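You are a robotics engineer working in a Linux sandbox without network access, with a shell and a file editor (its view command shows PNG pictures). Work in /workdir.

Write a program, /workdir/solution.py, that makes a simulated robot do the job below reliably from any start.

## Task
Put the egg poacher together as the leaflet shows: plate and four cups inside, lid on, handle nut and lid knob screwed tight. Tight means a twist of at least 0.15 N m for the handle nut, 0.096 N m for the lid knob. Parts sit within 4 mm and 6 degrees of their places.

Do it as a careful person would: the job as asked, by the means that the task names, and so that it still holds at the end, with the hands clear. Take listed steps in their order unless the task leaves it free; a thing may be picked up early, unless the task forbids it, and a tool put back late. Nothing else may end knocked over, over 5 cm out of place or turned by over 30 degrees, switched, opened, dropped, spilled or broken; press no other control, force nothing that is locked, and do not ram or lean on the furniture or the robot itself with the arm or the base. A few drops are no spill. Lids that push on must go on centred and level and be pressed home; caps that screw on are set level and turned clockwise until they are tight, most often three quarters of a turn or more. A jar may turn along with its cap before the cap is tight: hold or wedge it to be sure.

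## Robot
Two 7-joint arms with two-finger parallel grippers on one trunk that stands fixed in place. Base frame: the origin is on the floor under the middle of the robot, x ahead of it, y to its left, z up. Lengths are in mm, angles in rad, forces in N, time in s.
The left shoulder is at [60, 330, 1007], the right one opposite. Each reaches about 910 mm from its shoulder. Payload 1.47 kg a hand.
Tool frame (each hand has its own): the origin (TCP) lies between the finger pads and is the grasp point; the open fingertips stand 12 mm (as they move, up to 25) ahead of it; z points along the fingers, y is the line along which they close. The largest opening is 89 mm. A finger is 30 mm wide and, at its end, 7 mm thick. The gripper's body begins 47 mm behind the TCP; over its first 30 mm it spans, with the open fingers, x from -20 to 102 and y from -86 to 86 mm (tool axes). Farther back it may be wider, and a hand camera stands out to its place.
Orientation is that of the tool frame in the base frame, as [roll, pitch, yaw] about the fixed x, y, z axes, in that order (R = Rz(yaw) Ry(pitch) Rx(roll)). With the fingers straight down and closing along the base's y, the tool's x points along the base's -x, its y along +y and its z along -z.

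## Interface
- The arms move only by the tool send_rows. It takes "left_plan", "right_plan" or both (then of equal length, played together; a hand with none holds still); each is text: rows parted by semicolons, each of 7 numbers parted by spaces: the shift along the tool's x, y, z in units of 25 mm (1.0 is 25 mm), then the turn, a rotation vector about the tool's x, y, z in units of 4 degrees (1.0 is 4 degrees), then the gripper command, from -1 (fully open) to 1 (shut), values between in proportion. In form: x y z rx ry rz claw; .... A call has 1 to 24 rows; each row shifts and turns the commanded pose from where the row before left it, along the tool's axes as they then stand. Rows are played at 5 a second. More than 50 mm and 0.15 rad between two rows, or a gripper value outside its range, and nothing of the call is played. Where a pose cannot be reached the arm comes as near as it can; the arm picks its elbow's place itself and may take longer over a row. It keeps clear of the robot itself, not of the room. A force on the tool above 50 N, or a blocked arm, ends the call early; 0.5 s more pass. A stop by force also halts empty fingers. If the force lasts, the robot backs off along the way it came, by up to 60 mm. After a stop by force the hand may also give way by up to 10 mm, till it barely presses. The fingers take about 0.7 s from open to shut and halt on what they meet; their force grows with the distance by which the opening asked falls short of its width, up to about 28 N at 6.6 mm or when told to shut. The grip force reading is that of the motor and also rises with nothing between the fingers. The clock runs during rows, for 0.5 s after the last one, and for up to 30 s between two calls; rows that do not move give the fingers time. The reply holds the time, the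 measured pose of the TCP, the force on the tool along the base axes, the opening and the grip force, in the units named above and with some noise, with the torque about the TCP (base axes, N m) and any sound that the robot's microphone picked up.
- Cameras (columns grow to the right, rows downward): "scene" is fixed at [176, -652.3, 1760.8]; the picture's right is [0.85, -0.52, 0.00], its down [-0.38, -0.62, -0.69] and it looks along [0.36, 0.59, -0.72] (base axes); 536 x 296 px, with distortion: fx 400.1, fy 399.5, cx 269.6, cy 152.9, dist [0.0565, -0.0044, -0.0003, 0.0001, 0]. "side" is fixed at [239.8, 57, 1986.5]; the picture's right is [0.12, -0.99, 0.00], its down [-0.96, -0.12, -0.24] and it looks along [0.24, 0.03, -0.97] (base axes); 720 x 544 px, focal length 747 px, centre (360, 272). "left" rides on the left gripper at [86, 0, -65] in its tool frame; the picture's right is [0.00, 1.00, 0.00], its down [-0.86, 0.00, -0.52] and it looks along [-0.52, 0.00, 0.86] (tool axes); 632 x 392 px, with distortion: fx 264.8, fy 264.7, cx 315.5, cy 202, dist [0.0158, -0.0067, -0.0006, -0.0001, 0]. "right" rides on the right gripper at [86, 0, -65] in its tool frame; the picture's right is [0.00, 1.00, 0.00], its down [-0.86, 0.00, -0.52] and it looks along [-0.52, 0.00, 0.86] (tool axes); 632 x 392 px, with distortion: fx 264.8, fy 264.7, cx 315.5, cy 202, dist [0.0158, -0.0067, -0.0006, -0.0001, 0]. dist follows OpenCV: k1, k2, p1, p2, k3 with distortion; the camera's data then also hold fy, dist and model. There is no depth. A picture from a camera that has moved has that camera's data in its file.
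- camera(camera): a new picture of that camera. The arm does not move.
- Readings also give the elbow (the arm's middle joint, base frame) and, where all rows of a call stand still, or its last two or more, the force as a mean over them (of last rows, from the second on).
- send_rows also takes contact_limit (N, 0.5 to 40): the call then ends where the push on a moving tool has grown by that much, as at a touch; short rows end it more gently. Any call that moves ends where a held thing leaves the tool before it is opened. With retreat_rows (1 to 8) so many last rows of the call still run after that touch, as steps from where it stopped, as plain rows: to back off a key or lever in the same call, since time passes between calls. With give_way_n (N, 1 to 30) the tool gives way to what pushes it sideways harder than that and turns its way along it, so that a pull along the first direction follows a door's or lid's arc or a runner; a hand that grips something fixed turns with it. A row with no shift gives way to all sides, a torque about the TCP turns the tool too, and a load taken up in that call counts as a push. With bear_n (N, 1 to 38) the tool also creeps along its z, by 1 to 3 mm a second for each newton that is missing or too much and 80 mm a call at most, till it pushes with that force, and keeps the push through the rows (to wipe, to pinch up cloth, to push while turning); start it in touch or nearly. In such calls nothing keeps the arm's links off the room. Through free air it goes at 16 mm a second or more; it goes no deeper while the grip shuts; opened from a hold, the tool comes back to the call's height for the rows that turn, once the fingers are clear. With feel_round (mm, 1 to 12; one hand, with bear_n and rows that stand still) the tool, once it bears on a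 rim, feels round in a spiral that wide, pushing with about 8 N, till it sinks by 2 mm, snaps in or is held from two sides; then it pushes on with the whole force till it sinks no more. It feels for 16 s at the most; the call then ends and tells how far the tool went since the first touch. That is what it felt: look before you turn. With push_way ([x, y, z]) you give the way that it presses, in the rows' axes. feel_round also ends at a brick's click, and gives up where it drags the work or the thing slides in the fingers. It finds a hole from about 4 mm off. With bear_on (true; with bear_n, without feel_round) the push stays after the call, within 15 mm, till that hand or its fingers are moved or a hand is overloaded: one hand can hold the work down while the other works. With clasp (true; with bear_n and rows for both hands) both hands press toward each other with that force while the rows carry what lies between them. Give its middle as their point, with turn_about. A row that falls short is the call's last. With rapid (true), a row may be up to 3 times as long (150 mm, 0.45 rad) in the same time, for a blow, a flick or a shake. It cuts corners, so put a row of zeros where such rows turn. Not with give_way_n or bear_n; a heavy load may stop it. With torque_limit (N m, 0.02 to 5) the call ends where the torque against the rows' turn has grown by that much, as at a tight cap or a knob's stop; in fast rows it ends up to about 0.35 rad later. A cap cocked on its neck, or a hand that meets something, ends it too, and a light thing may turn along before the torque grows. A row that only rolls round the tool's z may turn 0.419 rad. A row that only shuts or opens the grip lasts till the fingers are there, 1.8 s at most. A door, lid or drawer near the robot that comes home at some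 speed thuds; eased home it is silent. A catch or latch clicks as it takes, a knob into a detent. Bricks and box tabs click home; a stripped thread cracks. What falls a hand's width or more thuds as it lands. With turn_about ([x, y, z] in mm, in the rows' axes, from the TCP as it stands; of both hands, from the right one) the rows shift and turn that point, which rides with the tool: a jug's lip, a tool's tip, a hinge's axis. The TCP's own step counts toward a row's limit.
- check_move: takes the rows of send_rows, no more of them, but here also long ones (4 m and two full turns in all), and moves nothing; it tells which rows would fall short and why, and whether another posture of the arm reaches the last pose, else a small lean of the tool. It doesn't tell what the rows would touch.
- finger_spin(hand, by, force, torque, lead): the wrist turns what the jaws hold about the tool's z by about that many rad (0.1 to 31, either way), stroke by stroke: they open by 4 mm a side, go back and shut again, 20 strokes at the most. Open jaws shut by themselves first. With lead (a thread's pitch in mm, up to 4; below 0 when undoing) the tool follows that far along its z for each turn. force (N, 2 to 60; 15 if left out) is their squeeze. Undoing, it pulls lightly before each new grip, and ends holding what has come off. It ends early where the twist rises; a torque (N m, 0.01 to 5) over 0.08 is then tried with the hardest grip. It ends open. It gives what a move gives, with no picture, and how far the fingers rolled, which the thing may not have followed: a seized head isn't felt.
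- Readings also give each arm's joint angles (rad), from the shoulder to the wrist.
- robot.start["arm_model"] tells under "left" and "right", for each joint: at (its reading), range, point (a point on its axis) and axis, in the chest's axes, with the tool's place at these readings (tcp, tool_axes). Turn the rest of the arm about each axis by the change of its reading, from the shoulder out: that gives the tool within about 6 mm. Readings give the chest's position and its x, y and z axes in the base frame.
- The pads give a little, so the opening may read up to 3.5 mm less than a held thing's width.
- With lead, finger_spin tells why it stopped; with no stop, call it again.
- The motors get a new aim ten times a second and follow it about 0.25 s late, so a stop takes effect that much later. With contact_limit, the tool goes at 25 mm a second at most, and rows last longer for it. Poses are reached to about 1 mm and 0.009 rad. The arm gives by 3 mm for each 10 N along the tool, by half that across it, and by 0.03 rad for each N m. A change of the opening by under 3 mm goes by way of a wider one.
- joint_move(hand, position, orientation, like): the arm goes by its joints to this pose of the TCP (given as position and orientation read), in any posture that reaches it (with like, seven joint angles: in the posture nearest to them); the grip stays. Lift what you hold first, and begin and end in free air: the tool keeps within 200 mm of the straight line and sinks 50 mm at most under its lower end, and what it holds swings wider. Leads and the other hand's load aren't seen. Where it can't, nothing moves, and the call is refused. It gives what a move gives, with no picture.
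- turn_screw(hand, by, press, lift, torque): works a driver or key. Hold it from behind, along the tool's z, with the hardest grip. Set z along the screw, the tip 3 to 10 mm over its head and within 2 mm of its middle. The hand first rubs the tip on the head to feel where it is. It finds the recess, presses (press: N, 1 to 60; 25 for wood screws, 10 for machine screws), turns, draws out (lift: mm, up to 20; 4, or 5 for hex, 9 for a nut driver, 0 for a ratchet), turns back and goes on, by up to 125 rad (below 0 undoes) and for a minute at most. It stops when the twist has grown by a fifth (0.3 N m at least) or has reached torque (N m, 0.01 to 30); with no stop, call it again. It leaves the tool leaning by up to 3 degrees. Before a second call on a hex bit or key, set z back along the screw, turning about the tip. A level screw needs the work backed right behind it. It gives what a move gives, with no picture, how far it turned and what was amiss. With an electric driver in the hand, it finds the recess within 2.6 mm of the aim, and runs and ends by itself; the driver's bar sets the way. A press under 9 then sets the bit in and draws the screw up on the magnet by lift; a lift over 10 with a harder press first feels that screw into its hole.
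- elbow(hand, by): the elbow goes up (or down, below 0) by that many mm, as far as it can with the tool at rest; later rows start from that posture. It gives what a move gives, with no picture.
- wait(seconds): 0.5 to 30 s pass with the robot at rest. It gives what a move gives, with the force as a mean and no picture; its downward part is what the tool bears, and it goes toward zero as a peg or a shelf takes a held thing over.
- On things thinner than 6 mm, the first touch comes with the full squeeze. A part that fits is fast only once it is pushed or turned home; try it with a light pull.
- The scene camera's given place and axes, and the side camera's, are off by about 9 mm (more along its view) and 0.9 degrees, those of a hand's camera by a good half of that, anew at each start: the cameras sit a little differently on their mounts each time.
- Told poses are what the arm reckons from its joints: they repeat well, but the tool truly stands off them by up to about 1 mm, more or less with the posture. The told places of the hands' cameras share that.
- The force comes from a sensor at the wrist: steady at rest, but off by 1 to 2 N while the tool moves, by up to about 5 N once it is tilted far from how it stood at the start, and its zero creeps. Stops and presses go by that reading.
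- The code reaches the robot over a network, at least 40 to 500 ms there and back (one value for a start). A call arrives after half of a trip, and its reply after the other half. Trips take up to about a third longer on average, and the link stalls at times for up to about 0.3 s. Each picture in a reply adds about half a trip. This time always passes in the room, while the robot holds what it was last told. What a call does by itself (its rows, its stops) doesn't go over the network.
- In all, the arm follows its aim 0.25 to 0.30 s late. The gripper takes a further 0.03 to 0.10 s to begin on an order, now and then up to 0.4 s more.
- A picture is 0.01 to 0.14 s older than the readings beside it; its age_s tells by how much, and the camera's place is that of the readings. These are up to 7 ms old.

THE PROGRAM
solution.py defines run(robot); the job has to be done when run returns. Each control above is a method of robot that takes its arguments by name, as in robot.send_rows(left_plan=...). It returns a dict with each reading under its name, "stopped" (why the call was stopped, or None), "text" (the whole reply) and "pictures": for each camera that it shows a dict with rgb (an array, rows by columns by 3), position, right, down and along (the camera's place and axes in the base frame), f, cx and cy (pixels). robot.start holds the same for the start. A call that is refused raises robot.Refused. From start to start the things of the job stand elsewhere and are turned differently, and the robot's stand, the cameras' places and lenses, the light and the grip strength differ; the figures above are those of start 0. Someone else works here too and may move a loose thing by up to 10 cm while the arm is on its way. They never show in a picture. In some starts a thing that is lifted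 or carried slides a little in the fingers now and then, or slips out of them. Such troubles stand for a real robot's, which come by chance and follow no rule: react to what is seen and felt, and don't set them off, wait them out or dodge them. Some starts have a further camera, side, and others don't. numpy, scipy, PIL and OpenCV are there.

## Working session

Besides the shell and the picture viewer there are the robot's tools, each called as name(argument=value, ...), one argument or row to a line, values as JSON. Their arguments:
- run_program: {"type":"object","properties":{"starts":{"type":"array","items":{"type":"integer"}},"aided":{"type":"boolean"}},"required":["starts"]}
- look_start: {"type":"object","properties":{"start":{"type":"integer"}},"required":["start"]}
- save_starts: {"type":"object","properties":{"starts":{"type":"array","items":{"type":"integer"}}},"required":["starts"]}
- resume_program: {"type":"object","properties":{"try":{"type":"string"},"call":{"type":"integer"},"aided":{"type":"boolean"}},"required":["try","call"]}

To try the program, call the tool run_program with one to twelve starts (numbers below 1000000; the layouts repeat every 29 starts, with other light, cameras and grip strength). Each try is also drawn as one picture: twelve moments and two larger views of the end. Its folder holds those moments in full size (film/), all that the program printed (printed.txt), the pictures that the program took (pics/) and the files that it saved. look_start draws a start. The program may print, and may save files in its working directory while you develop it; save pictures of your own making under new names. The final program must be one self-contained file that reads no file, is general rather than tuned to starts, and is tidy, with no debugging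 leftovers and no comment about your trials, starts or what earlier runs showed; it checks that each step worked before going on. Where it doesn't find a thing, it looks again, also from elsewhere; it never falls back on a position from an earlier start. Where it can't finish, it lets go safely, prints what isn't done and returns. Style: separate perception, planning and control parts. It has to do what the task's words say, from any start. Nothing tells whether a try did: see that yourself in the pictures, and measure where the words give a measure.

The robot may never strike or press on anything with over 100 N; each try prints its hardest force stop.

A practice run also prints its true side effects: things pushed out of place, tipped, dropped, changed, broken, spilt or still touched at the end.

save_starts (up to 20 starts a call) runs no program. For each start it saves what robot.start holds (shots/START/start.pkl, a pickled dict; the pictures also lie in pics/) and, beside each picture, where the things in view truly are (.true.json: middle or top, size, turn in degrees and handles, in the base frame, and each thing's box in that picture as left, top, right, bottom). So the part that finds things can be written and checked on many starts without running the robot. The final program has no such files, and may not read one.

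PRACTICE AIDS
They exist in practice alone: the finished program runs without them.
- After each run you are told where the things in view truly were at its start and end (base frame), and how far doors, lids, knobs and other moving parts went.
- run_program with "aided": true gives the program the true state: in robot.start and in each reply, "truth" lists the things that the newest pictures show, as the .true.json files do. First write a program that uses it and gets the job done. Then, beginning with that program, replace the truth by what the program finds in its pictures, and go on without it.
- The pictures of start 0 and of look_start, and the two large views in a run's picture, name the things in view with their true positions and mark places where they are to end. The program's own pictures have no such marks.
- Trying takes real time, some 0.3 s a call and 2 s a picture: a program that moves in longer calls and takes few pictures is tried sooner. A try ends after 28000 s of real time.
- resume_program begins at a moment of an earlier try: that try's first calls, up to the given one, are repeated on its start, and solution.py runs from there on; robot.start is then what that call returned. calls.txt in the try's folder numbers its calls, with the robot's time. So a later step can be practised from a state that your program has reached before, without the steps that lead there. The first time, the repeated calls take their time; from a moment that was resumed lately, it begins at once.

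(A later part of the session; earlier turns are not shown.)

run_program(
  starts=[140,141,142,143,144,146,147,149,150,158,163,165],
)

```text
start 140: the program ran to its end; ended at 1204 s after 560 calls; force stops 0; side effects: none; picture: runs/027_start140/film.png
truly, at the start (base frame, mm): pan handle middle [550.0, -207.0, 770.0], turned -90.0 degrees; cup plate middle [590.0, 248.0, 761.0], turned -90.0 degrees; egg cup middle [749.0, 224.0, 773.0], turned -174.0 degrees; egg cup middle [854.0, -209.0, 763.0], turned -157.0 degrees; egg cup middle [637.0, -286.0, 773.0], turned 80.0 degrees; egg cup middle [761.0, -312.0, 773.0], turned -2.0 degrees; poacher lid middle [699.0, 402.0, 776.0], turned -90.0 degrees; handle nut middle [461.0, 149.0, 747.0], turned 41.0 degrees; lid knob middle [458.0, 430.0, 755.0], turned 140.0 degrees; poacher pan middle [645.0, 29.0, 796.0], turned -90.0 degrees; blue prep board middle [645.0, 80.0, 751.0], turned -90.0 degrees
truly, at the end (base frame, mm): pan handle middle [640.0, -150.0, 820.0], turned -91.0 degrees; cup plate middle [645.0, 55.0, 811.0], turned -92.0 degrees; egg cup middle [679.0, 19.0, 800.0], turned -137.0 degrees; egg cup middle [680.0, 89.0, 800.0], turned -45.0 degrees; egg cup middle [611.0, 90.0, 800.0], turned 44.0 degrees; egg cup middle [609.0, 21.0, 800.0], turned 133.0 degrees; poacher lid middle [645.0, 56.0, 844.0], turned -146.0 degrees; handle nut middle [641.0, -72.0, 835.0], turned -17.0 degrees; lid knob middle [645.0, 56.0, 873.0], turned 86.0 degrees; poacher pan middle [643.0, 29.0, 796.0], turned -91.0 degrees; blue prep board middle [645.0, 80.0, 751.0], turned -90.0 degrees

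start 141: the program ran to its end; ended at 1277 s after 578 calls; force stops 0; side effects: none; picture: runs/027_start141/film.png
truly, at the start (base frame, mm): pan handle middle [402.0, -10.0, 752.0], turned -111.0 degrees; cup plate middle [395.0, 243.0, 758.0], turned -176.0 degrees; egg cup middle [800.0, -184.0, 763.0], turned -26.0 degrees; egg cup middle [557.0, -132.0, 773.0], turned -36.0 degrees; egg cup middle [423.0, -216.0, 767.0], turned -86.0 degrees; egg cup middle [709.0, -266.0, 773.0], turned -33.0 degrees; poacher lid middle [428.0, 542.0, 772.0], turned -116.0 degrees; handle nut middle [540.0, -279.0, 757.0], turned -77.0 degrees; lid knob middle [523.0, 344.0, 765.0], turned -104.0 degrees; poacher pan middle [595.0, 79.0, 796.0], turned -90.0 degrees; blue prep board middle [595.0, 130.0, 751.0], turned -90.0 degrees
truly, at the end (base frame, mm): pan handle middle [593.0, -99.0, 820.0], turned -91.0 degrees; cup plate middle [595.0, 107.0, 811.0], turned 179.0 degrees; egg cup middle [559.0, 73.0, 800.0], turned 134.0 degrees; egg cup middle [630.0, 140.0, 800.0], turned -46.0 degrees; egg cup middle [629.0, 71.0, 800.0], turned -136.0 degrees; egg cup middle [561.0, 142.0, 800.0], turned 43.0 degrees; poacher lid middle [596.0, 106.0, 844.0], turned 148.0 degrees; handle nut middle [594.0, -22.0, 835.0], turned -71.0 degrees; lid knob middle [596.0, 106.0, 873.0], turned -170.0 degrees; poacher pan middle [594.0, 80.0, 796.0], turned -90.0 degrees; blue prep board middle [595.0, 130.0, 751.0], turned -90.0 degrees

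start 142: the program ran to its end; ended at 1113 s after 559 calls; force stops 0; side effects: none; picture: runs/027_start142/film.png
truly, at the start (base frame, mm): pan handle middle [486.0, -315.0, 760.0], turned -179.0 degrees; cup plate middle [590.0, 48.0, 761.0], turned -90.0 degrees; egg cup middle [461.0, -227.0, 763.0], turned -17.0 degrees; egg cup middle [830.0, -452.0, 763.0], turned -121.0 degrees; egg cup middle [651.0, -343.0, 773.0], turned -17.0 degrees; egg cup middle [466.0, -439.0, 763.0], turned -112.0 degrees; poacher lid middle [699.0, 202.0, 776.0], turned -90.0 degrees; handle nut middle [742.0, -472.0, 757.0], turned -129.0 degrees; lid knob middle [591.0, 318.0, 756.0], turned -32.0 degrees; poacher pan middle [645.0, -171.0, 796.0], turned -90.0 degrees; blue prep board middle [645.0, -120.0, 751.0], turned -90.0 degrees; poacher leaflet middle [925.0, -120.0, 873.0], turned -90.0 degrees
truly, at the end (base frame, mm): pan handle middle [639.0, -350.0, 820.0], turned -92.0 degrees; cup plate middle [645.0, -145.0, 811.0], turned -91.0 degrees; egg cup middle [679.0, -179.0, 800.0], turned -138.0 degrees; egg cup middle [612.0, -110.0, 800.0], turned 44.0 degrees; egg cup middle [610.0, -179.0, 800.0], turned 134.0 degrees; egg cup middle [681.0, -111.0, 800.0], turned -46.0 degrees; poacher lid middle [645.0, -144.0, 844.0], turned -115.0 degrees; handle nut middle [642.0, -273.0, 835.0], turned -166.0 degrees; lid knob middle [645.0, -144.0, 873.0], turned 155.0 degrees; poacher pan middle [644.0, -171.0, 796.0], turned -91.0 degrees; blue prep board middle [645.0, -120.0, 751.0], turned -90.0 degrees; poacher leaflet middle [925.0, -120.0, 873.0], turned -90.0 degrees

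start 143: the program ran to its end; ended at 1007 s after 510 calls; force stops 0; side effects: none; picture: runs/027_start143/film.png
truly, at the start (base frame, mm): pan handle middle [490.0, -243.0, 761.0], turned 53.0 degrees; cup plate middle [414.0, 247.0, 759.0], turned -97.0 degrees; egg cup middle [798.0, -272.0, 763.0], turned -40.0 degrees; egg cup middle [707.0, -196.0, 773.0], turned 77.0 degrees; egg cup middle [414.0, -75.0, 763.0], turned -50.0 degrees; egg cup middle [631.0, -340.0, 773.0], turned 158.0 degrees; poacher lid middle [649.0, 352.0, 776.0], turned -90.0 degrees; handle nut middle [510.0, -377.0, 757.0], turned -4.0 degrees; lid knob middle [669.0, 208.0, 765.0], turned 38.0 degrees; poacher pan middle [595.0, -21.0, 796.0], turned -90.0 degrees; blue prep board middle [595.0, 30.0, 751.0], turned -90.0 degrees
truly, at the end (base frame, mm): pan handle middle [592.0, -201.0, 820.0], turned -91.0 degrees; cup plate middle [595.0, 5.0, 811.0], turned -91.0 degrees; egg cup middle [631.0, 40.0, 800.0], turned -46.0 degrees; egg cup middle [559.0, -28.0, 800.0], turned 134.0 degrees; egg cup middle [630.0, -30.0, 800.0], turned -137.0 degrees; egg cup middle [562.0, 40.0, 800.0], turned 44.0 degrees; poacher lid middle [595.0, 4.0, 844.0], turned -153.0 degrees; handle nut middle [593.0, -123.0, 835.0], turned 3.0 degrees; lid knob middle [595.0, 4.0, 873.0], turned -26.0 degrees; poacher pan middle [594.0, -22.0, 796.0], turned -91.0 degrees; blue prep board middle [595.0, 30.0, 751.0], turned -90.0 degrees
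Trying again: the lid is not where it was.

start 144: the program ran to its end; ended at 1252 s after 632 calls; force stops 0; side effects: none; picture: runs/027_start144/film.png
truly, at the start (base frame, mm): pan handle middle [410.0, -10.0, 752.0], turned -90.0 degrees; cup plate middle [413.0, 286.0, 759.0], turned -60.0 degrees; egg cup middle [584.0, -425.0, 763.0], turned 29.0 degrees; egg cup middle [483.0, -243.0, 773.0], turned 53.0 degrees; egg cup middle [416.0, -154.0, 763.0], turned -18.0 degrees; egg cup middle [716.0, -308.0, 773.0], turned 148.0 degrees; poacher lid middle [649.0, 352.0, 776.0], turned -90.0 degrees; handle nut middle [458.0, -22.0, 757.0], turned 131.0 degrees; lid knob middle [501.0, 521.0, 755.0], turned 151.0 degrees; poacher pan middle [595.0, -21.0, 796.0], turned -90.0 degrees; blue prep board middle [595.0, 30.0, 751.0], turned -90.0 degrees
truly, at the end (base frame, mm): pan handle middle [591.0, -199.0, 820.0], turned -91.0 degrees; cup plate middle [595.0, 6.0, 811.0], turned -89.0 degrees; egg cup middle [629.0, 41.0, 800.0], turned -45.0 degrees; egg cup middle [560.0, -28.0, 800.0], turned 136.0 degrees; egg cup middle [560.0, 39.0, 800.0], turned 46.0 degrees; egg cup middle [629.0, -28.0, 800.0], turned -134.0 degrees; poacher lid middle [594.0, 7.0, 844.0], turned -147.0 degrees; handle nut middle [592.0, -122.0, 835.0], turned 94.0 degrees; lid knob middle [594.0, 7.0, 873.0], turned 151.0 degrees; poacher pan middle [594.0, -21.0, 796.0], turned -91.0 degrees; blue prep board middle [595.0, 30.0, 751.0], turned -90.0 degrees
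Trying again: the handle nut is not where it was.
Trying again: the plate slipped out of the fingers.
Trying again: the lid knob slipped out of the fingers.

start 146: the program ran to its end; ended at 1396 s after 710 calls; force stops 0; side effects: none; picture: runs/027_start146/film.png
truly, at the start (base frame, mm): pan handle middle [475.0, -189.0, 752.0], turned 132.0 degrees; cup plate middle [640.0, 298.0, 761.0], turned -90.0 degrees; egg cup middle [803.0, -70.0, 773.0], turned -70.0 degrees; egg cup middle [829.0, -161.0, 773.0], turned 31.0 degrees; egg cup middle [706.0, -117.0, 773.0], turned 83.0 degrees; egg cup middle [720.0, -197.0, 773.0], turned -8.0 degrees; poacher lid middle [749.0, 452.0, 776.0], turned -90.0 degrees; handle nut middle [500.0, 96.0, 747.0], turned 77.0 degrees; lid knob middle [613.0, 507.0, 765.0], turned -151.0 degrees
truly, at the end (base frame, mm): pan handle middle [674.0, -101.0, 820.0], turned -92.0 degrees; cup plate middle [679.0, 104.0, 811.0], turned -91.0 degrees; egg cup middle [644.0, 70.0, 800.0], turned 134.0 degrees; egg cup middle [644.0, 140.0, 800.0], turned 44.0 degrees; egg cup middle [713.0, 69.0, 800.0], turned -136.0 degrees; egg cup middle [714.0, 138.0, 800.0], turned -46.0 degrees; poacher lid middle [680.0, 104.0, 844.0], turned -180.0 degrees; handle nut middle [676.0, -24.0, 835.0], turned 49.0 degrees; lid knob middle [680.0, 104.0, 873.0], turned 151.0 degrees

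start 147: the program ran to its end; ended at 3136 s after 1486 calls; force stops 0; side effects: none; picture: runs/027_start147/film.png
truly, at the start (base frame, mm): pan handle middle [500.0, -207.0, 770.0], turned -90.0 degrees; cup plate middle [540.0, 248.0, 761.0], turned -90.0 degrees; egg cup middle [613.0, -302.0, 773.0], turned -21.0 degrees; egg cup middle [734.0, -215.0, 773.0], turned 62.0 degrees; egg cup middle [422.0, -203.0, 763.0], turned -81.0 degrees; egg cup middle [410.0, -50.0, 765.0], turned 120.0 degrees; poacher lid middle [646.0, 467.0, 776.0], turned 8.0 degrees; handle nut middle [425.0, -122.0, 750.0], turned 66.0 degrees; lid knob middle [418.0, 480.0, 755.0], turned -53.0 degrees; poacher pan middle [595.0, 29.0, 796.0], turned -90.0 degrees; blue prep board middle [595.0, 80.0, 751.0], turned -90.0 degrees
truly, at the end (base frame, mm): pan handle middle [590.0, -150.0, 820.0], turned -91.0 degrees; cup plate middle [594.0, 56.0, 811.0], turned -92.0 degrees; egg cup middle [561.0, 91.0, 800.0], turned 43.0 degrees; egg cup middle [559.0, 22.0, 800.0], turned 133.0 degrees; egg cup middle [630.0, 90.0, 800.0], turned -46.0 degrees; egg cup middle [628.0, 21.0, 800.0], turned -137.0 degrees; poacher lid middle [595.0, 56.0, 844.0], turned -59.0 degrees; handle nut middle [591.0, -73.0, 835.0], turned -102.0 degrees; lid knob middle [595.0, 56.0, 873.0], turned -145.0 degrees; poacher pan middle [593.0, 29.0, 796.0], turned -91.0 degrees; blue prep board middle [595.0, 80.0, 751.0], turned -90.0 degrees
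Trying again: the handle nut slipped out of the fingers.
Trying again: no way was found to fit the handle nut.
Trying again: the handle nut slipped out of the fingers.
Trying again: no way was found to fit the handle nut.
Trying again: no way was found to fit the handle nut.
Trying again: the handle nut slipped out of the fingers.

start 149: the program ran to its end; ended at 1221 s after 579 calls; force stops 0; side effects: none; picture: runs/027_start149/film.png
truly, at the start (base frame, mm): pan handle middle [460.0, -271.0, 762.0], turned -12.0 degrees; cup plate middle [405.0, 215.0, 758.0], turned 91.0 degrees; egg cup middle [402.0, -95.0, 763.0], turned -74.0 degrees; egg cup middle [664.0, -322.0, 773.0], turned 171.0 degrees; egg cup middle [651.0, -233.0, 773.0], turned -123.0 degrees; egg cup middle [627.0, -421.0, 763.0], turned -57.0 degrees; poacher lid middle [642.0, 396.0, 776.0], turned -100.0 degrees; handle nut middle [436.0, -200.0, 750.0], turned 178.0 degrees; lid knob middle [473.0, 385.0, 765.0], turned -109.0 degrees; poacher pan middle [595.0, -21.0, 796.0], turned -90.0 degrees; blue prep board middle [595.0, 30.0, 751.0], turned -90.0 degrees
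truly, at the end (base frame, mm): pan handle middle [590.0, -199.0, 820.0], turned -91.0 degrees; cup plate middle [594.0, 7.0, 811.0], turned 89.0 degrees; egg cup middle [629.0, -28.0, 800.0], turned -135.0 degrees; egg cup middle [559.0, -27.0, 800.0], turned 135.0 degrees; egg cup middle [630.0, 41.0, 800.0], turned -46.0 degrees; egg cup middle [560.0, 41.0, 800.0], turned 45.0 degrees; poacher lid middle [594.0, 5.0, 844.0], turned -146.0 degrees; handle nut middle [591.0, -122.0, 835.0], turned 31.0 degrees; lid knob middle [594.0, 5.0, 873.0], turned -154.0 degrees; poacher pan middle [593.0, -20.0, 796.0], turned -91.0 degrees; blue prep board middle [595.0, 30.0, 751.0], turned -90.0 degrees
Trying again: the plate is not where it was.

start 150: the program ran to its end; ended at 1323 s after 599 calls; force stops 0; side effects: none; picture: runs/027_start150/film.png
truly, at the start (base frame, mm): pan handle middle [545.0, -364.0, 769.0], turned -113.0 degrees; cup plate middle [590.0, 148.0, 761.0], turned -90.0 degrees; egg cup middle [753.0, -220.0, 773.0], turned -70.0 degrees; egg cup middle [459.0, -166.0, 763.0], turned 85.0 degrees; egg cup middle [643.0, -338.0, 773.0], turned -13.0 degrees; egg cup middle [848.0, -311.0, 763.0], turned 98.0 degrees; poacher lid middle [699.0, 302.0, 776.0], turned -90.0 degrees; handle nut middle [661.0, -456.0, 750.0], turned 17.0 degrees; lid knob middle [453.0, 258.0, 755.0], turned -164.0 degrees; poacher pan middle [645.0, -71.0, 796.0], turned -90.0 degrees; blue prep board middle [645.0, -20.0, 751.0], turned -90.0 degrees
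truly, at the end (base frame, mm): pan handle middle [644.0, -249.0, 820.0], turned -90.0 degrees; cup plate middle [646.0, -44.0, 811.0], turned -90.0 degrees; egg cup middle [681.0, -77.0, 800.0], turned -135.0 degrees; egg cup middle [611.0, -78.0, 800.0], turned 134.0 degrees; egg cup middle [681.0, -9.0, 800.0], turned -45.0 degrees; egg cup middle [612.0, -9.0, 800.0], turned 45.0 degrees; poacher lid middle [646.0, -43.0, 844.0], turned -112.0 degrees; handle nut middle [644.0, -172.0, 835.0], turned 136.0 degrees; lid knob middle [646.0, -43.0, 873.0], turned 115.0 degrees; poacher pan middle [645.0, -70.0, 796.0], turned -90.0 degrees; blue prep board middle [645.0, -20.0, 751.0], turned -90.0 degrees

start 158: the program ran to its end; ended at 1288 s after 626 calls; force stops 0; side effects: none; picture: runs/027_start158/film.png
truly, at the start (base frame, mm): pan handle middle [500.0, -297.0, 751.0], turned 94.0 degrees; cup plate middle [640.0, 198.0, 761.0], turned -90.0 degrees; egg cup middle [657.0, -354.0, 773.0], turned 97.0 degrees; egg cup middle [902.0, -256.0, 763.0], turned -153.0 degrees; egg cup middle [705.0, -240.0, 773.0], turned -80.0 degrees; egg cup middle [769.0, -409.0, 768.0], turned 2.0 degrees; poacher lid middle [727.0, 406.0, 776.0], turned -1.0 degrees; handle nut middle [519.0, -41.0, 747.0], turned 155.0 degrees; lid knob middle [559.0, 438.0, 765.0], turned -4.0 degrees
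truly, at the end (base frame, mm): pan handle middle [651.0, -201.0, 820.0], turned -91.0 degrees; cup plate middle [655.0, 5.0, 811.0], turned -90.0 degrees; egg cup middle [620.0, -29.0, 800.0], turned 135.0 degrees; egg cup middle [689.0, -30.0, 800.0], turned -135.0 degrees; egg cup middle [690.0, 40.0, 800.0], turned -45.0 degrees; egg cup middle [621.0, 40.0, 800.0], turned 45.0 degrees; poacher lid middle [655.0, 5.0, 844.0], turned -62.0 degrees; handle nut middle [652.0, -123.0, 835.0], turned 126.0 degrees; lid knob middle [655.0, 5.0, 873.0], turned -36.0 degrees; poacher pan middle [654.0, -22.0, 796.0], turned -91.0 degrees

start 163: the program ran to its end; ended at 1372 s after 648 calls; force stops 0; side effects: none; picture: runs/027_start163/film.png
truly, at the start (base frame, mm): pan handle middle [516.0, -344.0, 751.0], turned 85.0 degrees; cup plate middle [640.0, 198.0, 761.0], turned -90.0 degrees; egg cup middle [715.0, -240.0, 773.0], turned -87.0 degrees; egg cup middle [703.0, -420.0, 763.0], turned -69.0 degrees; egg cup middle [497.0, -62.0, 763.0], turned -137.0 degrees; egg cup middle [895.0, -281.0, 763.0], turned -35.0 degrees; poacher lid middle [749.0, 352.0, 776.0], turned -90.0 degrees; handle nut middle [554.0, -205.0, 757.0], turned -62.0 degrees; lid knob middle [576.0, 526.0, 755.0], turned 16.0 degrees
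truly, at the end (base frame, mm): pan handle middle [654.0, -199.0, 820.0], turned -91.0 degrees; cup plate middle [656.0, 6.0, 811.0], turned -90.0 degrees; egg cup middle [692.0, -28.0, 800.0], turned -135.0 degrees; egg cup middle [691.0, 41.0, 800.0], turned -45.0 degrees; egg cup middle [621.0, -30.0, 800.0], turned 135.0 degrees; egg cup middle [621.0, 40.0, 800.0], turned 46.0 degrees; poacher lid middle [656.0, 6.0, 844.0], turned 168.0 degrees; handle nut middle [655.0, -122.0, 835.0], turned -94.0 degrees; lid knob middle [656.0, 6.0, 873.0], turned 62.0 degrees; poacher pan middle [656.0, -20.0, 796.0], turned -90.0 degrees
Trying again: the lid knob is not where it was.

start 165: the program ran to its end; ended at 1156 s after 581 calls; force stops 0; side effects: none; picture: runs/027_start165/film.png
truly, at the start (base frame, mm): pan handle middle [596.0, -322.0, 762.0], turned -119.0 degrees; cup plate middle [456.0, 206.0, 758.0], turned 175.0 degrees; egg cup middle [816.0, -234.0, 763.0], turned -144.0 degrees; egg cup middle [758.0, -366.0, 773.0], turned -80.0 degrees; egg cup middle [457.0, -1.0, 765.0], turned 97.0 degrees; egg cup middle [460.0, -87.0, 763.0], turned 124.0 degrees; poacher lid middle [699.0, 352.0, 776.0], turned -90.0 degrees; handle nut middle [779.0, -158.0, 757.0], turned -60.0 degrees; lid knob middle [502.0, 359.0, 765.0], turned 167.0 degrees; poacher pan middle [645.0, -21.0, 796.0], turned -90.0 degrees; blue prep board middle [645.0, 30.0, 751.0], turned -90.0 degrees
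truly, at the end (base frame, mm): pan handle middle [644.0, -199.0, 820.0], turned -90.0 degrees; cup plate middle [645.0, 6.0, 811.0], turned 179.0 degrees; egg cup middle [680.0, -28.0, 800.0], turned -136.0 degrees; egg cup middle [680.0, 41.0, 800.0], turned -45.0 degrees; egg cup middle [610.0, -28.0, 800.0], turned 135.0 degrees; egg cup middle [611.0, 42.0, 800.0], turned 45.0 degrees; poacher lid middle [646.0, 6.0, 844.0], turned -147.0 degrees; handle nut middle [644.0, -122.0, 835.0], turned -88.0 degrees; lid knob middle [646.0, 6.0, 873.0], turned 111.0 degrees; poacher pan middle [644.0, -20.0, 796.0], turned -90.0 degrees; blue prep board middle [645.0, 30.0, 751.0], turned -90.0 degrees
```

```bash
cd /workdir/runs; grep -n "" 027_start147/log.txt | sed -n '33,260p' | grep -v "= parking\|locate\|put_down \|joint_move" | sed 's/handle nut/nut/g; s/ch\[.*\] c/c/; s/send_rows {.contact_limit.: .} row//' | cut -c1-150 | head -150
```

```text
33:  84/ 25 ===== _fit_all step nut t=176
35:  95/ 28   = refind nut fit [ 431.3 -121.   747. ] y179 t59.8 s0.36 n323 c0.69   
37:  95/ 28 grasp nut <left c4.1 gap20 w22.4 g[-11.3  -0.4  28.7] lean10 tw-50 -> [400.   60.  739.7] y90 t0.0>
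38:  98/ 28    CHECK left hand would fall short: row 9 (row 9: the arm would meet the robot's body; short by 44.0 mm and 0.052 rad; another posture of
40: 103/ 29   = track nut fit [ 433.3 -121.9  747. ] y179 t59.8 s0.33 n115 c0.80   
41: 105/ 30   = track nut fit [ 433.5 -122.2  747. ] y179 t59.7 s0.35 n119 c0.77   
42: 108/ 30  = grasp  op 22.3 local [ 0.1  0.  -0.1] 
44: 111/ 30    . send_rows {} row 14 (left hand): the held thing left the tool   p [404.5  -4.6 854. ] F [0.3, 1.0, -0.2] Tz -0.02 op 0.0
45: 111/ 30  TROUBLE the nut slipped out of the fingers
47: 121/ 33   = refind nut fit [347.3  31.3 751.6] y-104 t90.9 s0.31 n388 c0.65   7s
48: 130/ 36   = refind nut fit [347.3  31.3 751.6] y-104 t90.9 s0.31 n388 c0.65   11s
49: 139/ 39   = refind nut fit [347.5  31.4 750.8] y8 t89.7 s0.29 n389 c0.65   7s
50: 149/ 42   = refind nut fit [347.3  31.3 750.8] y-87 t90.4 s0.31 n771 c0.61   10s
51: 149/ 42  _search nut
52: 189/ 53   = refind nut fit [347.6  31.4 750.9] y-106 t90.5 s0.30 n389 c0.66   
53: 198/ 56   = refind nut fit [347.5  31.3 750.7] y-91 t90.6 s0.31 n769 c0.62   9s
54: 210/ 59   = refind nut fit [345.5  31.4 752.1] y-135 t90.9 s0.30 n418 c0.59   8s
55: 219/ 62   = refind nut fit [345.6  32.  751.1] y35 t89.0 s0.31 n394 c0.63   11s
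56: 230/ 65   = refind nut fit [347.2  31.4 751.3] y-38 t90.1 s0.30 n389 c0.66   7s
57: 239/ 68   = refind nut fit [347.2  31.3 750.9] y-78 t90.6 s0.31 n769 c0.62   10s
58: 248/ 71   = refind nut None  11s
59: 258/ 74   = refind nut None  21s
61: 258/ 74  = handover  None  
63: 258/ 74 grasp nut <right c20.0 gap20 w22.4 g[-19.9   0.4  10.5] lean1 tw1 -> [316.3  93.6 750.8] y-87 t90.4>
64: 263/ 75   = track nut fit [345.3  31.8 750.8] y-87 t90.5 s0.46 n119 c0.78   
65: 265/ 76   = track nut fit [345.1  32.1 750.8] y-89 t90.5 s0.44 n113 c0.79   
66: 270/ 76  = grasp  op 22.0 local [ 0.7 -0.  -0.3] 
68: 274/ 76    .  15 (right hand): touch   p [323.5 102.  770.6] F [-0.3, 0.1, 0.2] Tz 0.01 op 22.0
70: 289/ 79   = refind nut fit [319.8  92.2 751.1] y39 t89.7 s0.31 n384 c0.65   6s
71: 298/ 82   = refind nut fit [319.7  92.3 750.8] y-95 t90.1 s0.31 n769 c0.61   11s
73: 298/ 82  = handover  None  
75: 298/ 82 grasp nut <right c20.0 gap20 w22.4 g[-19.9   0.4  10.5] lean0 tw1 -> [316.3  93.6 750.8] y-95 t90.1>
76: 304/ 83   = track nut fit [317.7  93.1 750.8] y-97 t90.1 s0.46 n119 c0.78   
77: 306/ 84   = track nut fit [317.8  93.  750.9] y-101 t90.1 s0.41 n113 c0.79   
78: 312/ 84  = grasp  op 22.0 local [-0.2  0.   0.3] 
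80: 316/ 84    .  15 (right hand): touch   p [322.7 103.1 770.7] F [-0.3, 0.6, -0.2] Tz 0.01 op 22.0
82: 329/ 87   = refind nut fit [319.3  93.9 751.2] y-1 t89.9 s0.33 n385 c0.64   
83: 338/ 90   = refind nut fit [319.2  93.9 751. ] y-93 t90.2 s0.32 n768 c0.60   12s
85: 338/ 90  = handover  None  
87: 338/ 90 grasp nut <right c20.0 gap20 w22.4 g[-19.9   0.4  10.5] lean0 tw0 -> [316.2  93.6 750.9] y-93 t90.2>
88: 344/ 91   = track nut fit [317.2  94.6 751.1] y-94 t90.2 s0.46 n119 c0.79   
89: 346/ 92   = track nut fit [317.   94.7 751.1] y-96 t90.3 s0.42 n113 c0.79   
90: 352/ 92  = grasp  op 22.3 local [-0.2  0.  -0.1] 
92: 356/ 92    .  15 (right hand): touch   p [322.6 102.3 770.5] F [-0.3, 1.0, -0.2] Tz 0.01 op 22.3
94: 370/ 95   = refind nut fit [318.4  93.1 751.1] y-85 t90.2 s0.32 n385 c0.65   10s
95: 379/ 98   = refind nut fit [318.5  93.1 750.9] y-130 t90.3 s0.32 n769 c0.62   10s
97: 389/101   = refind nut fit [318.6  92.9 751.1] y-87 t90.1 s0.32 n385 c0.64   
98: 398/104   = refind nut fit [318.4  93.  750.7] y-85 t90.1 s0.32 n768 c0.61   10s
99: 398/104  _search nut
100: 438/115   = refind nut fit [318.5  93.2 751.2] y-103 t90.1 s0.33 n386 c0.65   6s
101: 447/118   = refind nut fit [318.4  93.2 751.1] y-9 t89.9 s0.31 n768 c0.61   9s
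102: 457/121   = refind nut None  10s
103: 466/124   = refind nut None  19s
105: 466/124  = handover  None  
107: 466/124 grasp nut <right c20.0 gap20 w22.4 g[-19.9   0.4  10.5] lean0 tw0 -> [316.2  93.6 750.7] y-85 t90.1>
108: 473/125   = track nut fit [316.5  93.6 750.8] y-90 t90.1 s0.44 n119 c0.77   
109: 475/126   = track nut fit [316.4  93.4 750.8] y-97 t90.1 s0.41 n113 c0.79   
110: 481/126  = grasp  op 22.0 local [ 0.4 -0.   0.3] 
112: 484/126    . send_rows {} row 1 (right hand): the held thing left the tool   p [322.6 102.2 797.2] F [-0.1, 1.2, 1.7] Tz 0.0 op 0.0
113: 484/126  TROUBLE the nut slipped out of the fingers
116: 496/129   = refind nut fit [316.   95.1 751.1] y-140 t90.1 s0.32 n386 c0.64   
117: 505/132   = refind nut fit [315.8  95.2 750.9] y-127 t90.4 s0.32 n768 c0.60   9s
118: 505/132  _search nut
119: 544/143   = refind nut fit [316.   95.1 751.2] y-74 t90.1 s0.33 n355 c0.65   
120: 553/146   = refind nut fit [315.9  95.2 750.9] y-51 t90.1 s0.31 n737 c0.62   13s
121: 562/149   = refind nut None  12s
122: 571/152   = refind nut None  23s
124: 571/152  = handover  None  
126: 571/152 grasp nut <right c20.0 gap20 w22.4 g[-19.9   0.4  10.5] lean0 tw-1 -> [316.1  93.7 750.9] y-127 t90.4>
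127: 576/153   = track nut fit [313.4  95.6 750.9] y-127 t90.5 s0.44 n118 c0.78   
128: 578/154   = track nut fit [313.6  95.9 750.9] y-127 t90.5 s0.44 n113 c0.78   
129: 584/154  = grasp  op 22.0 local [ 0. -0. -0.] 
131: 588/154    .  13 (right hand): touch   p [322.5 102.9 772.8] F [0.3, 0.6, -0.2] Tz 0.01 op 22.0
133: 601/157   = refind nut fit [318.8  94.2 751.2] y-98 t90.2 s0.34 n385 c0.66   8s
134: 610/160   = refind nut fit [318.7  94.2 751. ] y-86 t90.5 s0.32 n770 c0.62   12s
136: 610/160  = handover  None  
138: 610/160 grasp nut <right c20.0 gap20 w22.4 g[-19.9   0.4  10.5] lean1 tw-0 -> [316.1  93.7 751. ] y-86 t90.5>
139: 615/161   = track nut fit [317.1  95.1 751. ] y-87 t90.6 s0.45 n119 c0.77   
140: 617/162   = track nut fit [316.8  95.  751. ] y-88 t90.6 s0.44 n113 c0.78   
141: 619/162  = grasp  op 22.0 local [0.3 0.  0.2] 
143: 623/162    .  15 (right hand): touch   p [321.4 102.2 770.8] F [0.4, 1.0, -0.5] Tz 0.0 op 22.0
145: 637/165   = refind nut fit [317.5  92.8 751.5] y9 t89.8 s0.31 n384 c0.65   8s
146: 646/168   = refind nut fit [317.6  92.7 751.1] y-116 t90.3 s0.30 n768 c0.61   10s
148: 646/168  = handover  None  
150: 646/168 grasp nut <right c20.0 gap20 w22.4 g[-19.9   0.4  10.5] lean0 tw-0 -> [316.2  93.7 751. ] y-116 t90.3>
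151: 651/169   = track nut fit [315.8  93.5 751.1] y-116 t90.3 s0.45 n119 c0.78   
152: 653/170   = track nut fit [315.6  93.7 751.1] y-117 t90.3 s0.44 n113 c0.79   
153: 656/170  = grasp  op 22.0 local [-0.7 -0.   0.2] 
155: 660/170    .  15 (right hand): touch   p [323.5 103.7 770.2] F [0.2, 0.7, -0.8] Tz 0.01 op 22.0
157: 675/173   = refind nut fit [319.8  94.2 751.2] y-29 t90.0 s0.32 n386 c0.64   6s
158: 684/176   = refind nut fit [319.7  94.2 751. ] y-62 t90.5 s0.32 n768 c0.62   10s
160: 694/179   = refind nut fit [319.9  94.1 751. ] y-99 t90.3 s0.33 n385 c0.65   7s
161: 703/182   = refind nut fit [319.7  94.2 750.8] y-39 t90.1 s0.32 n766 c0.62   10s
162: 703/182  _search nut
163: 740/193   = refind nut fit [319.8  94.3 751.2] y-130 t90.5 s0.34 n386 c0.65   7s
164: 749/196   = refind nut fit [319.8  94.2 751.1] y-114 t90.3 s0.33 n767 c0.60   12s
165: 758/199   = refind nut None  10s
166: 767/202   = refind nut None  21s
168: 767/202  = handover  None  
170: 767/202 grasp nut <right c20.0 gap20 w22.4 g[-19.9   0.4  10.5] lean0 tw5 -> [396.2 133.6 751. ] y-114 t90.3>
171: 772/203   = track nut fit [317.9  94.9 751.1] y-114 t90.4 s0.47 n118 c0.78   
172: 774/204   = track nut fit [318.1  95.2 751.1] y-115 t90.4 s0.47 n113 c0.80   
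173: 778/204  = grasp  op 22.0 local [0.2 0.  0.1] 
175: 782/204    .  16 (right hand): touch   p [402.3 142.2 770.9] F [0.0, 0.1, -0.8] Tz 0.0 op 22.0
177: 796/207   = refind nut fit [398.6 132.5 751.2] y-116 t91.3 s0.33 n361 c0.66   8s
178: 805/210   = refind nut fit [398.7 132.4 751. ] y-115 t91.1 s0.33 n715 c0.66   13s
180: 805/210  = handover  None  
182: 805/210 grasp nut <right c20.0 gap20 w22.4 g[-19.9   0.4  10.5] lean1 tw1 -> [316.3  93.6 751. ] y-115 t91.1>
183: 810/211   = track nut fit [396.8 133.3 751. ] y-115 t91.1 s0.48 n119 c0.78   
184: 812/212   = track nut fit [396.7 133.3 751. ] y-115 t91.1 s0.46 n113 c0.79   
185: 815/212  = grasp  op 22.3 local [ 0.2 -0.  -0.4] 
187: 819/212    .  15 (right hand): touch   p [324.3 102.6 771. ] F [0.1, 0.3, -0.2] Tz 0.01 op 22.3
189: 833/215   = refind nut fit [320.4  92.8 751.3] y54 t89.7 s0.31 n384 c0.64   
190: 842/218   = refind nut fit [320.2  92.8 750.9] y-94 t90.1 s0.30 n768 c0.60   11s
192: 842/218  = handover  None  
194: 842/218 grasp nut <right c20.0 gap20 w22.4 g[-19.9   0.4  10.5] lean0 tw1 -> [316.3  93.6 750.9] y-94 t90.1>
195: 847/219   = track nut fit [318.4  93.5 751. ] y-96 t90.1 s0.48 n118 c0.80   
196: 849/220   = track nut fit [318.2  93.5 751. ] y-100 t90.2 s0.43 n113 c0.79   
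197: 855/220  = grasp  op 22.3 local [-0.1  0.   0.2] 
199: 859/220    .  15 (right hand): touch   p [323.2 102.3 770.6] F [0.6, 0.7, -0.5] Tz 0.0 op 22.3
201: 872/223   = refind nut fit [320.1  93.  751.3] y31 t89.9 s0.32 n386 c0.64   
202: 881/226   = refind nut fit [320.   93.  751.2] y-84 t90.3 s0.32 n769 c0.60   11s
205: 893/229   = refind nut fit [320.3  92.7 750.9] y-67 t90.1 s0.32 n386 c0.64   8s
206: 902/232   = refind nut fit [320.   92.9 750.8] y-58 t90.2 s0.32 n768 c0.60   12s
207: 902/232  _search nut
208: 940/243   = refind nut fit [374.5 -47.2 744.8] y-18 t51.2 s0.35 n144 c0.27   7s
209: 949/246   = refind nut fit [320.1  92.9 751. ] y-110 t90.2 s0.32 n769 c0.61   10s
210: 958/249   = refind nut fit [320.1  92.8 751.2] y-73 t90.2 s0.33 n385 c0.64   6s
211: 967/252   = refind nut fit [320.1  92.8 750.9] y-105 t90.4 s0.32 n769 c0.60   10s
212: 976/255   = refind nut None  12s
213: 985/258   = refind nut None  20s
215: 985/258  = handover  None  
217: 985/258 grasp nut <right c20.0 gap20 w22.4 g[-19.9   0.4  10.5] lean0 tw1 -> [316.3  93.6 750.9] y-105 t90.4>
218: 991/259   = track nut fit [318.   93.7 751. ] y-105 t90.4 s0.43 n119 c0.77   
219: 993/260   = track nut fit [318.   93.5 751. ] y-105 t90.4 s0.44 n113 c0.79   
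220: 999/260  = grasp  op 22.0 local [-0.2  0.  -0.3] 
222:1002/260    . send_rows {} row 1 (right hand): the held thing left the tool   p [324.2 102.7 796.2] F [0.4, 0.5, -0.1] Tz 0.0 op 0.0
223:1002/260  TROUBLE the nut slipped out of the fingers
226:1014/263   = refind nut fit [318.5  88.5 746.7] y59 t59.3 s0.39 n343 c0.75   
228:1014/263 grasp nut <left c4.2 gap20 w22.4 g[-11.3  -0.4  28.7] lean10 tw-50 -> [400.   60.  739.7] y90 t0.0>
229:1018/264   = track nut fit [318.   88.3 746.7] y59 t59.3 s0.46 n116 c0.78   
230:1020/265   = track nut fit [317.8  88.3 746.7] y59 t59.3 s0.43 n119 c0.80   
231:1026/265  = grasp  op 22.3 local [-0.6 -0.  -0.2] 
233:1030/265    .  16 (left hand): touch   p [398.8  48.4 769. ] F [-0.6, -0.3, 0.2] Tz 0.01 op 22.3
235:1041/268   = refind nut fit [400.2  59.  739.7] y90 t0.0 s0.56 n304 c0.60   
236:1052/271  = refind_assembly  fit [594.4  55.7 750.1] y-90 t0.0 s0.45 n2532 ch[-1.8  1.2  0. ][ 0.  -0.  -0.1]   
237:1052/271 grasp nut <right c0.0 gap20 w22.4 g[ 0.3  0.3 30.4] lean0 tw-11 -> [594.4 -72.3 827.6] y60 t0.0>
238:1055/272   = track nut fit [398.7  59.6 739.7] y90 t0.0 s0.47 n106 c0.72   
239:1057/273   = track nut fit [398.5  59.3 739.7] y90 t0.0 s0.44 n112 c0.77   
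240:1060/273  = grasp  op 22.3 local [ 0.2 -0.2  0.1] 
```

```bash
cd /workdir/dev; cat t_stuck.py; cat parts/04_solids.py | sed -n '/^class Part/,$p'; sed -n '/^class Hold/,/^class Part/p' parts/04_solids.py; cat parts/20_kin.py; ls ../runs/027_start147/*.pkl
```

```text
from common import *
import lib,time,sys
from lib import *
def show(v):
    if v is None: return 'None'
    t=v.goal@v.grip.pose; return f'<{v.arm.side} c{v.cost:.1f} gap{v.gap} w{v.grip.hold.width} g{v.grip.pose.p} lean{180-t.tilt/DEG:.0f} -> {ps(v.goal)}>'
for run,n,part in (('023_start66',82,CUP),('023_start84',53,NUT),('023_start79',44,NUT)):
    V=run_views(run); sc=scene_from(V[n]['state']); arms=arms_of(run); step=next(s for s in STEPS if s.part is part)
    th=max((t for t in sc.all(part) if t.host is None),key=lambda t:t.pose.tilt)
    print(run,ps(th.pose),'pan',ps(sc.the(PAN).pose),'local',sc.the(PAN).pose.inverse()@th.middle)
    P=TransferPlanner(sc,arms,th,step); t0=time.time()
    for arm in arms:
        site=P.site(arm,th.pose); G=P.grips; st=arm.chain.strain(th.pose.matrix@G.matrices); ok=[i for i in np.flatnonzero(np.isfinite(st))[::3] if site.room(G.all[i])[0] and not fouls_part(part,G.all[i]) and site.in_reach(G.all[i])]
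        print(arm.side,np.isfinite(st).sum(),len(ok),sorted({(G.all[i].hold.width,round(G.leans(Pose())[i]/DEG)) for i in ok}))
    print(' park',show(P.parking()),time.time()-t0)
    h=P.handover(); print(' hand',h and list(map(show,h)),time.time()-t0)
    print(' lies',show(P.parking(th.pose)),time.time()-t0)
    cv2.imwrite(f'/tmp/s_{run[-2:]}.png',zoom(rv(V[n-1]),th.middle,90))
cv2.imwrite('/tmp/m.png',np.hstack([cv2.imread(f'/tmp/s_{k}.png') for k in (66,84,79)]))
class Part(Shape):
    """A piece of the poacher, in a frame whose z is up once it is fitted.

    `body` is round about `axis`, and the `features` on it repeat every `period`. Seen from above,
    its plainest outline lies at the height `outline` and it has the `colour` that this measure
    picks out. `tilts` lists how it may lie: (degrees from upright, in how many directions). The
    edges within `telltale` of its first hold are those that nothing else has.
    """

    def __init__(self, name, spacing, body, *features, outline, tilts, holds=(), colour=None,
                 axis=Z, period=2 * np.pi, telltale=np.inf):
        super().__init__(spacing, body, *features)
        self.body = Shape(spacing, body)
        self.features = Shape(spacing, *features) if features else None
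        self.name, self.outline, self.tilts, self.holds = name, outline, tilts, holds
        self.colour, self.axis, self.period, self.telltale = colour, axis, period, telltale
class Hold:
    """A place to pinch a part, turned about its axis to these `sides` (degrees); the tips go `depth` past its centre."""

    centre: tuple
    width: float
    depth: float
    sides: tuple = tuple(range(0, 360, 15))
    squeeze: float = 90.0
    for_fitting: bool = True
    cost: float = 0.0


class Part(Shape):
# ======================================================================================
# Planning: the arms' reach
# ======================================================================================

class Kinematics:
    """One arm's chain, for judging reach and choosing postures."""

    REACH = 643.0

    def __init__(self, model, chest):
        self.zero = np.array(model["at"])
        self.limits = np.array(model["range"])
        self.points = chest @ np.array(model["point"])
        self.axes = unit(np.array(model["axis"]) @ chest.R.T)
        self.tool = chest @ Pose(model["tcp"], np.array(model["tool_axes"]).T)
        self.shoulder = self.points[0]

    def forward(self, angles):
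        """The tool's pose, and a point on and the direction of each joint's axis."""
        turn, shift = np.eye(3), np.zeros(3)
        points, axes = np.empty((7, 3)), np.empty((7, 3))
        for i in range(7):
            points[i], axes[i] = turn @ self.points[i] + shift, turn @ self.axes[i]
            turn = turn @ rotation(self.axes[i] * (angles[i] - self.zero[i]))
            shift = points[i] - turn @ self.points[i]
        return Pose(shift, turn) @ self.tool, points, axes

    def bearing(self, point):
        return azimuth(point - self.shoulder)

    def twist(self, pose):
        """The tool's heading from straight away from the shoulder; about the last joint's angle."""
        return wrap(heading_and_lean(pose.R)[0] - self.bearing(pose.p))

    def wrist(self, tcp, along):
        """About where the wrist's centre is when the tool stands there and points along that."""
        away = tcp - self.shoulder
        return tcp - 247 * along - 76 * unit(away - along * (away * along).sum(-1, keepdims=True))

    def strain(self, tools, most_lean=65 * DEG):
        """How awkward each tool pose (4 x 4) is for the arm; infinite if it is beyond it."""
        tcp, along = tools[..., :3, 3], tools[..., :3, 2]
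        lean = np.arccos(np.clip(-along[..., 2], -1, 1))
        heading = np.arctan2(tools[..., 1, 0] + tools[..., 0, 1], tools[..., 0, 0] - tools[..., 1, 1])
        twist, stretch = abs(wrap(heading - self.bearing(tcp))), norm(self.wrist(tcp, along) - self.shoulder)
        cost = (lean / (30 * DEG)) ** 2 + (twist / (125 * DEG)) ** 4 + np.maximum(stretch - self.REACH + 25, 0) ** 2 / 400
        return np.where((lean < most_lean) & (twist < 155 * DEG) & (stretch < self.REACH) & (stretch > 230), cost, np.inf)

    def drawn_in(self, pose):
        """The pose, shifted level towards the shoulder as far as is needed to reach it."""
        wrist = self.wrist(pose.p, pose.z) - self.shoulder
        excess = norm(wrist[:2]) - np.sqrt(self.REACH ** 2 - wrist[2] ** 2)
        return pose.shifted(-max(excess, 0) * towards(azimuth(wrist)))

    def path(self, start, goal, steps):
        """Poses on a straight line, turning the way round that the wrist can follow."""
        leans = [heading_and_lean(pose.R)[1] for pose in (start, goal)]
        headings = [self.twist(pose) + self.bearing(pose.p) for pose in (start, goal)]
        return [Pose(start.p + t * (goal.p - start.p),
                     tool_axes(headings[0] + t * (headings[1] - headings[0]),
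                               leans[0] + t * (leans[1] - leans[0])))
                for t in np.arange(1, steps + 1) / steps]

    def _step(self, angles, goal):
        tool, points, axes = self.forward(angles)
        miss = np.r_[(goal.p - tool.p) / 300, cv2.Rodrigues(goal.R @ tool.R.T)[0].ravel()]
        jacobian = np.vstack([np.cross(axes, tool.p - points).T / 300, axes.T])
        weighted = jacobian * [1, 1, 0.15, 1, 1, 1, 1]
        change = weighted.T @ np.linalg.solve(jacobian @ weighted.T + 2e-3 * np.eye(6), miss)
        change *= min(1.0, 0.5 / max(abs(change).max(), 1e-9))
        return np.clip(angles + change, self.limits[:, 0] + 0.3, self.limits[:, 1] - 0.3), norm(miss)

    def posture(self, goal):
        """Joint angles with the elbow up that reach the pose with room to spare, or None."""
        angles = np.array([0, 0, 0, 1.6, 0, 1.5, 0.0])
        angles[0] = self.bearing(goal.p - 250 * goal.z) * np.sign(self.axes[0, 2])
        for pose in self.path(self.forward(angles)[0], goal, 6):
            angles, _ = self._step(angles, pose)
        for _ in range(14):
            angles, miss = self._step(angles, goal)
            if miss < 2e-3:
                return angles if abs(angles[2]) < 0.9 else None
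        return None
../runs/027_start147/state1117.pkl
../runs/027_start147/state1168.pkl
../runs/027_start147/state1352.pkl
../runs/027_start147/state1405.pkl
../runs/027_start147/state27.pkl
../runs/027_start147/state37.pkl
../runs/027_start147/state84.pkl
../runs/027_start147/views.pkl
```

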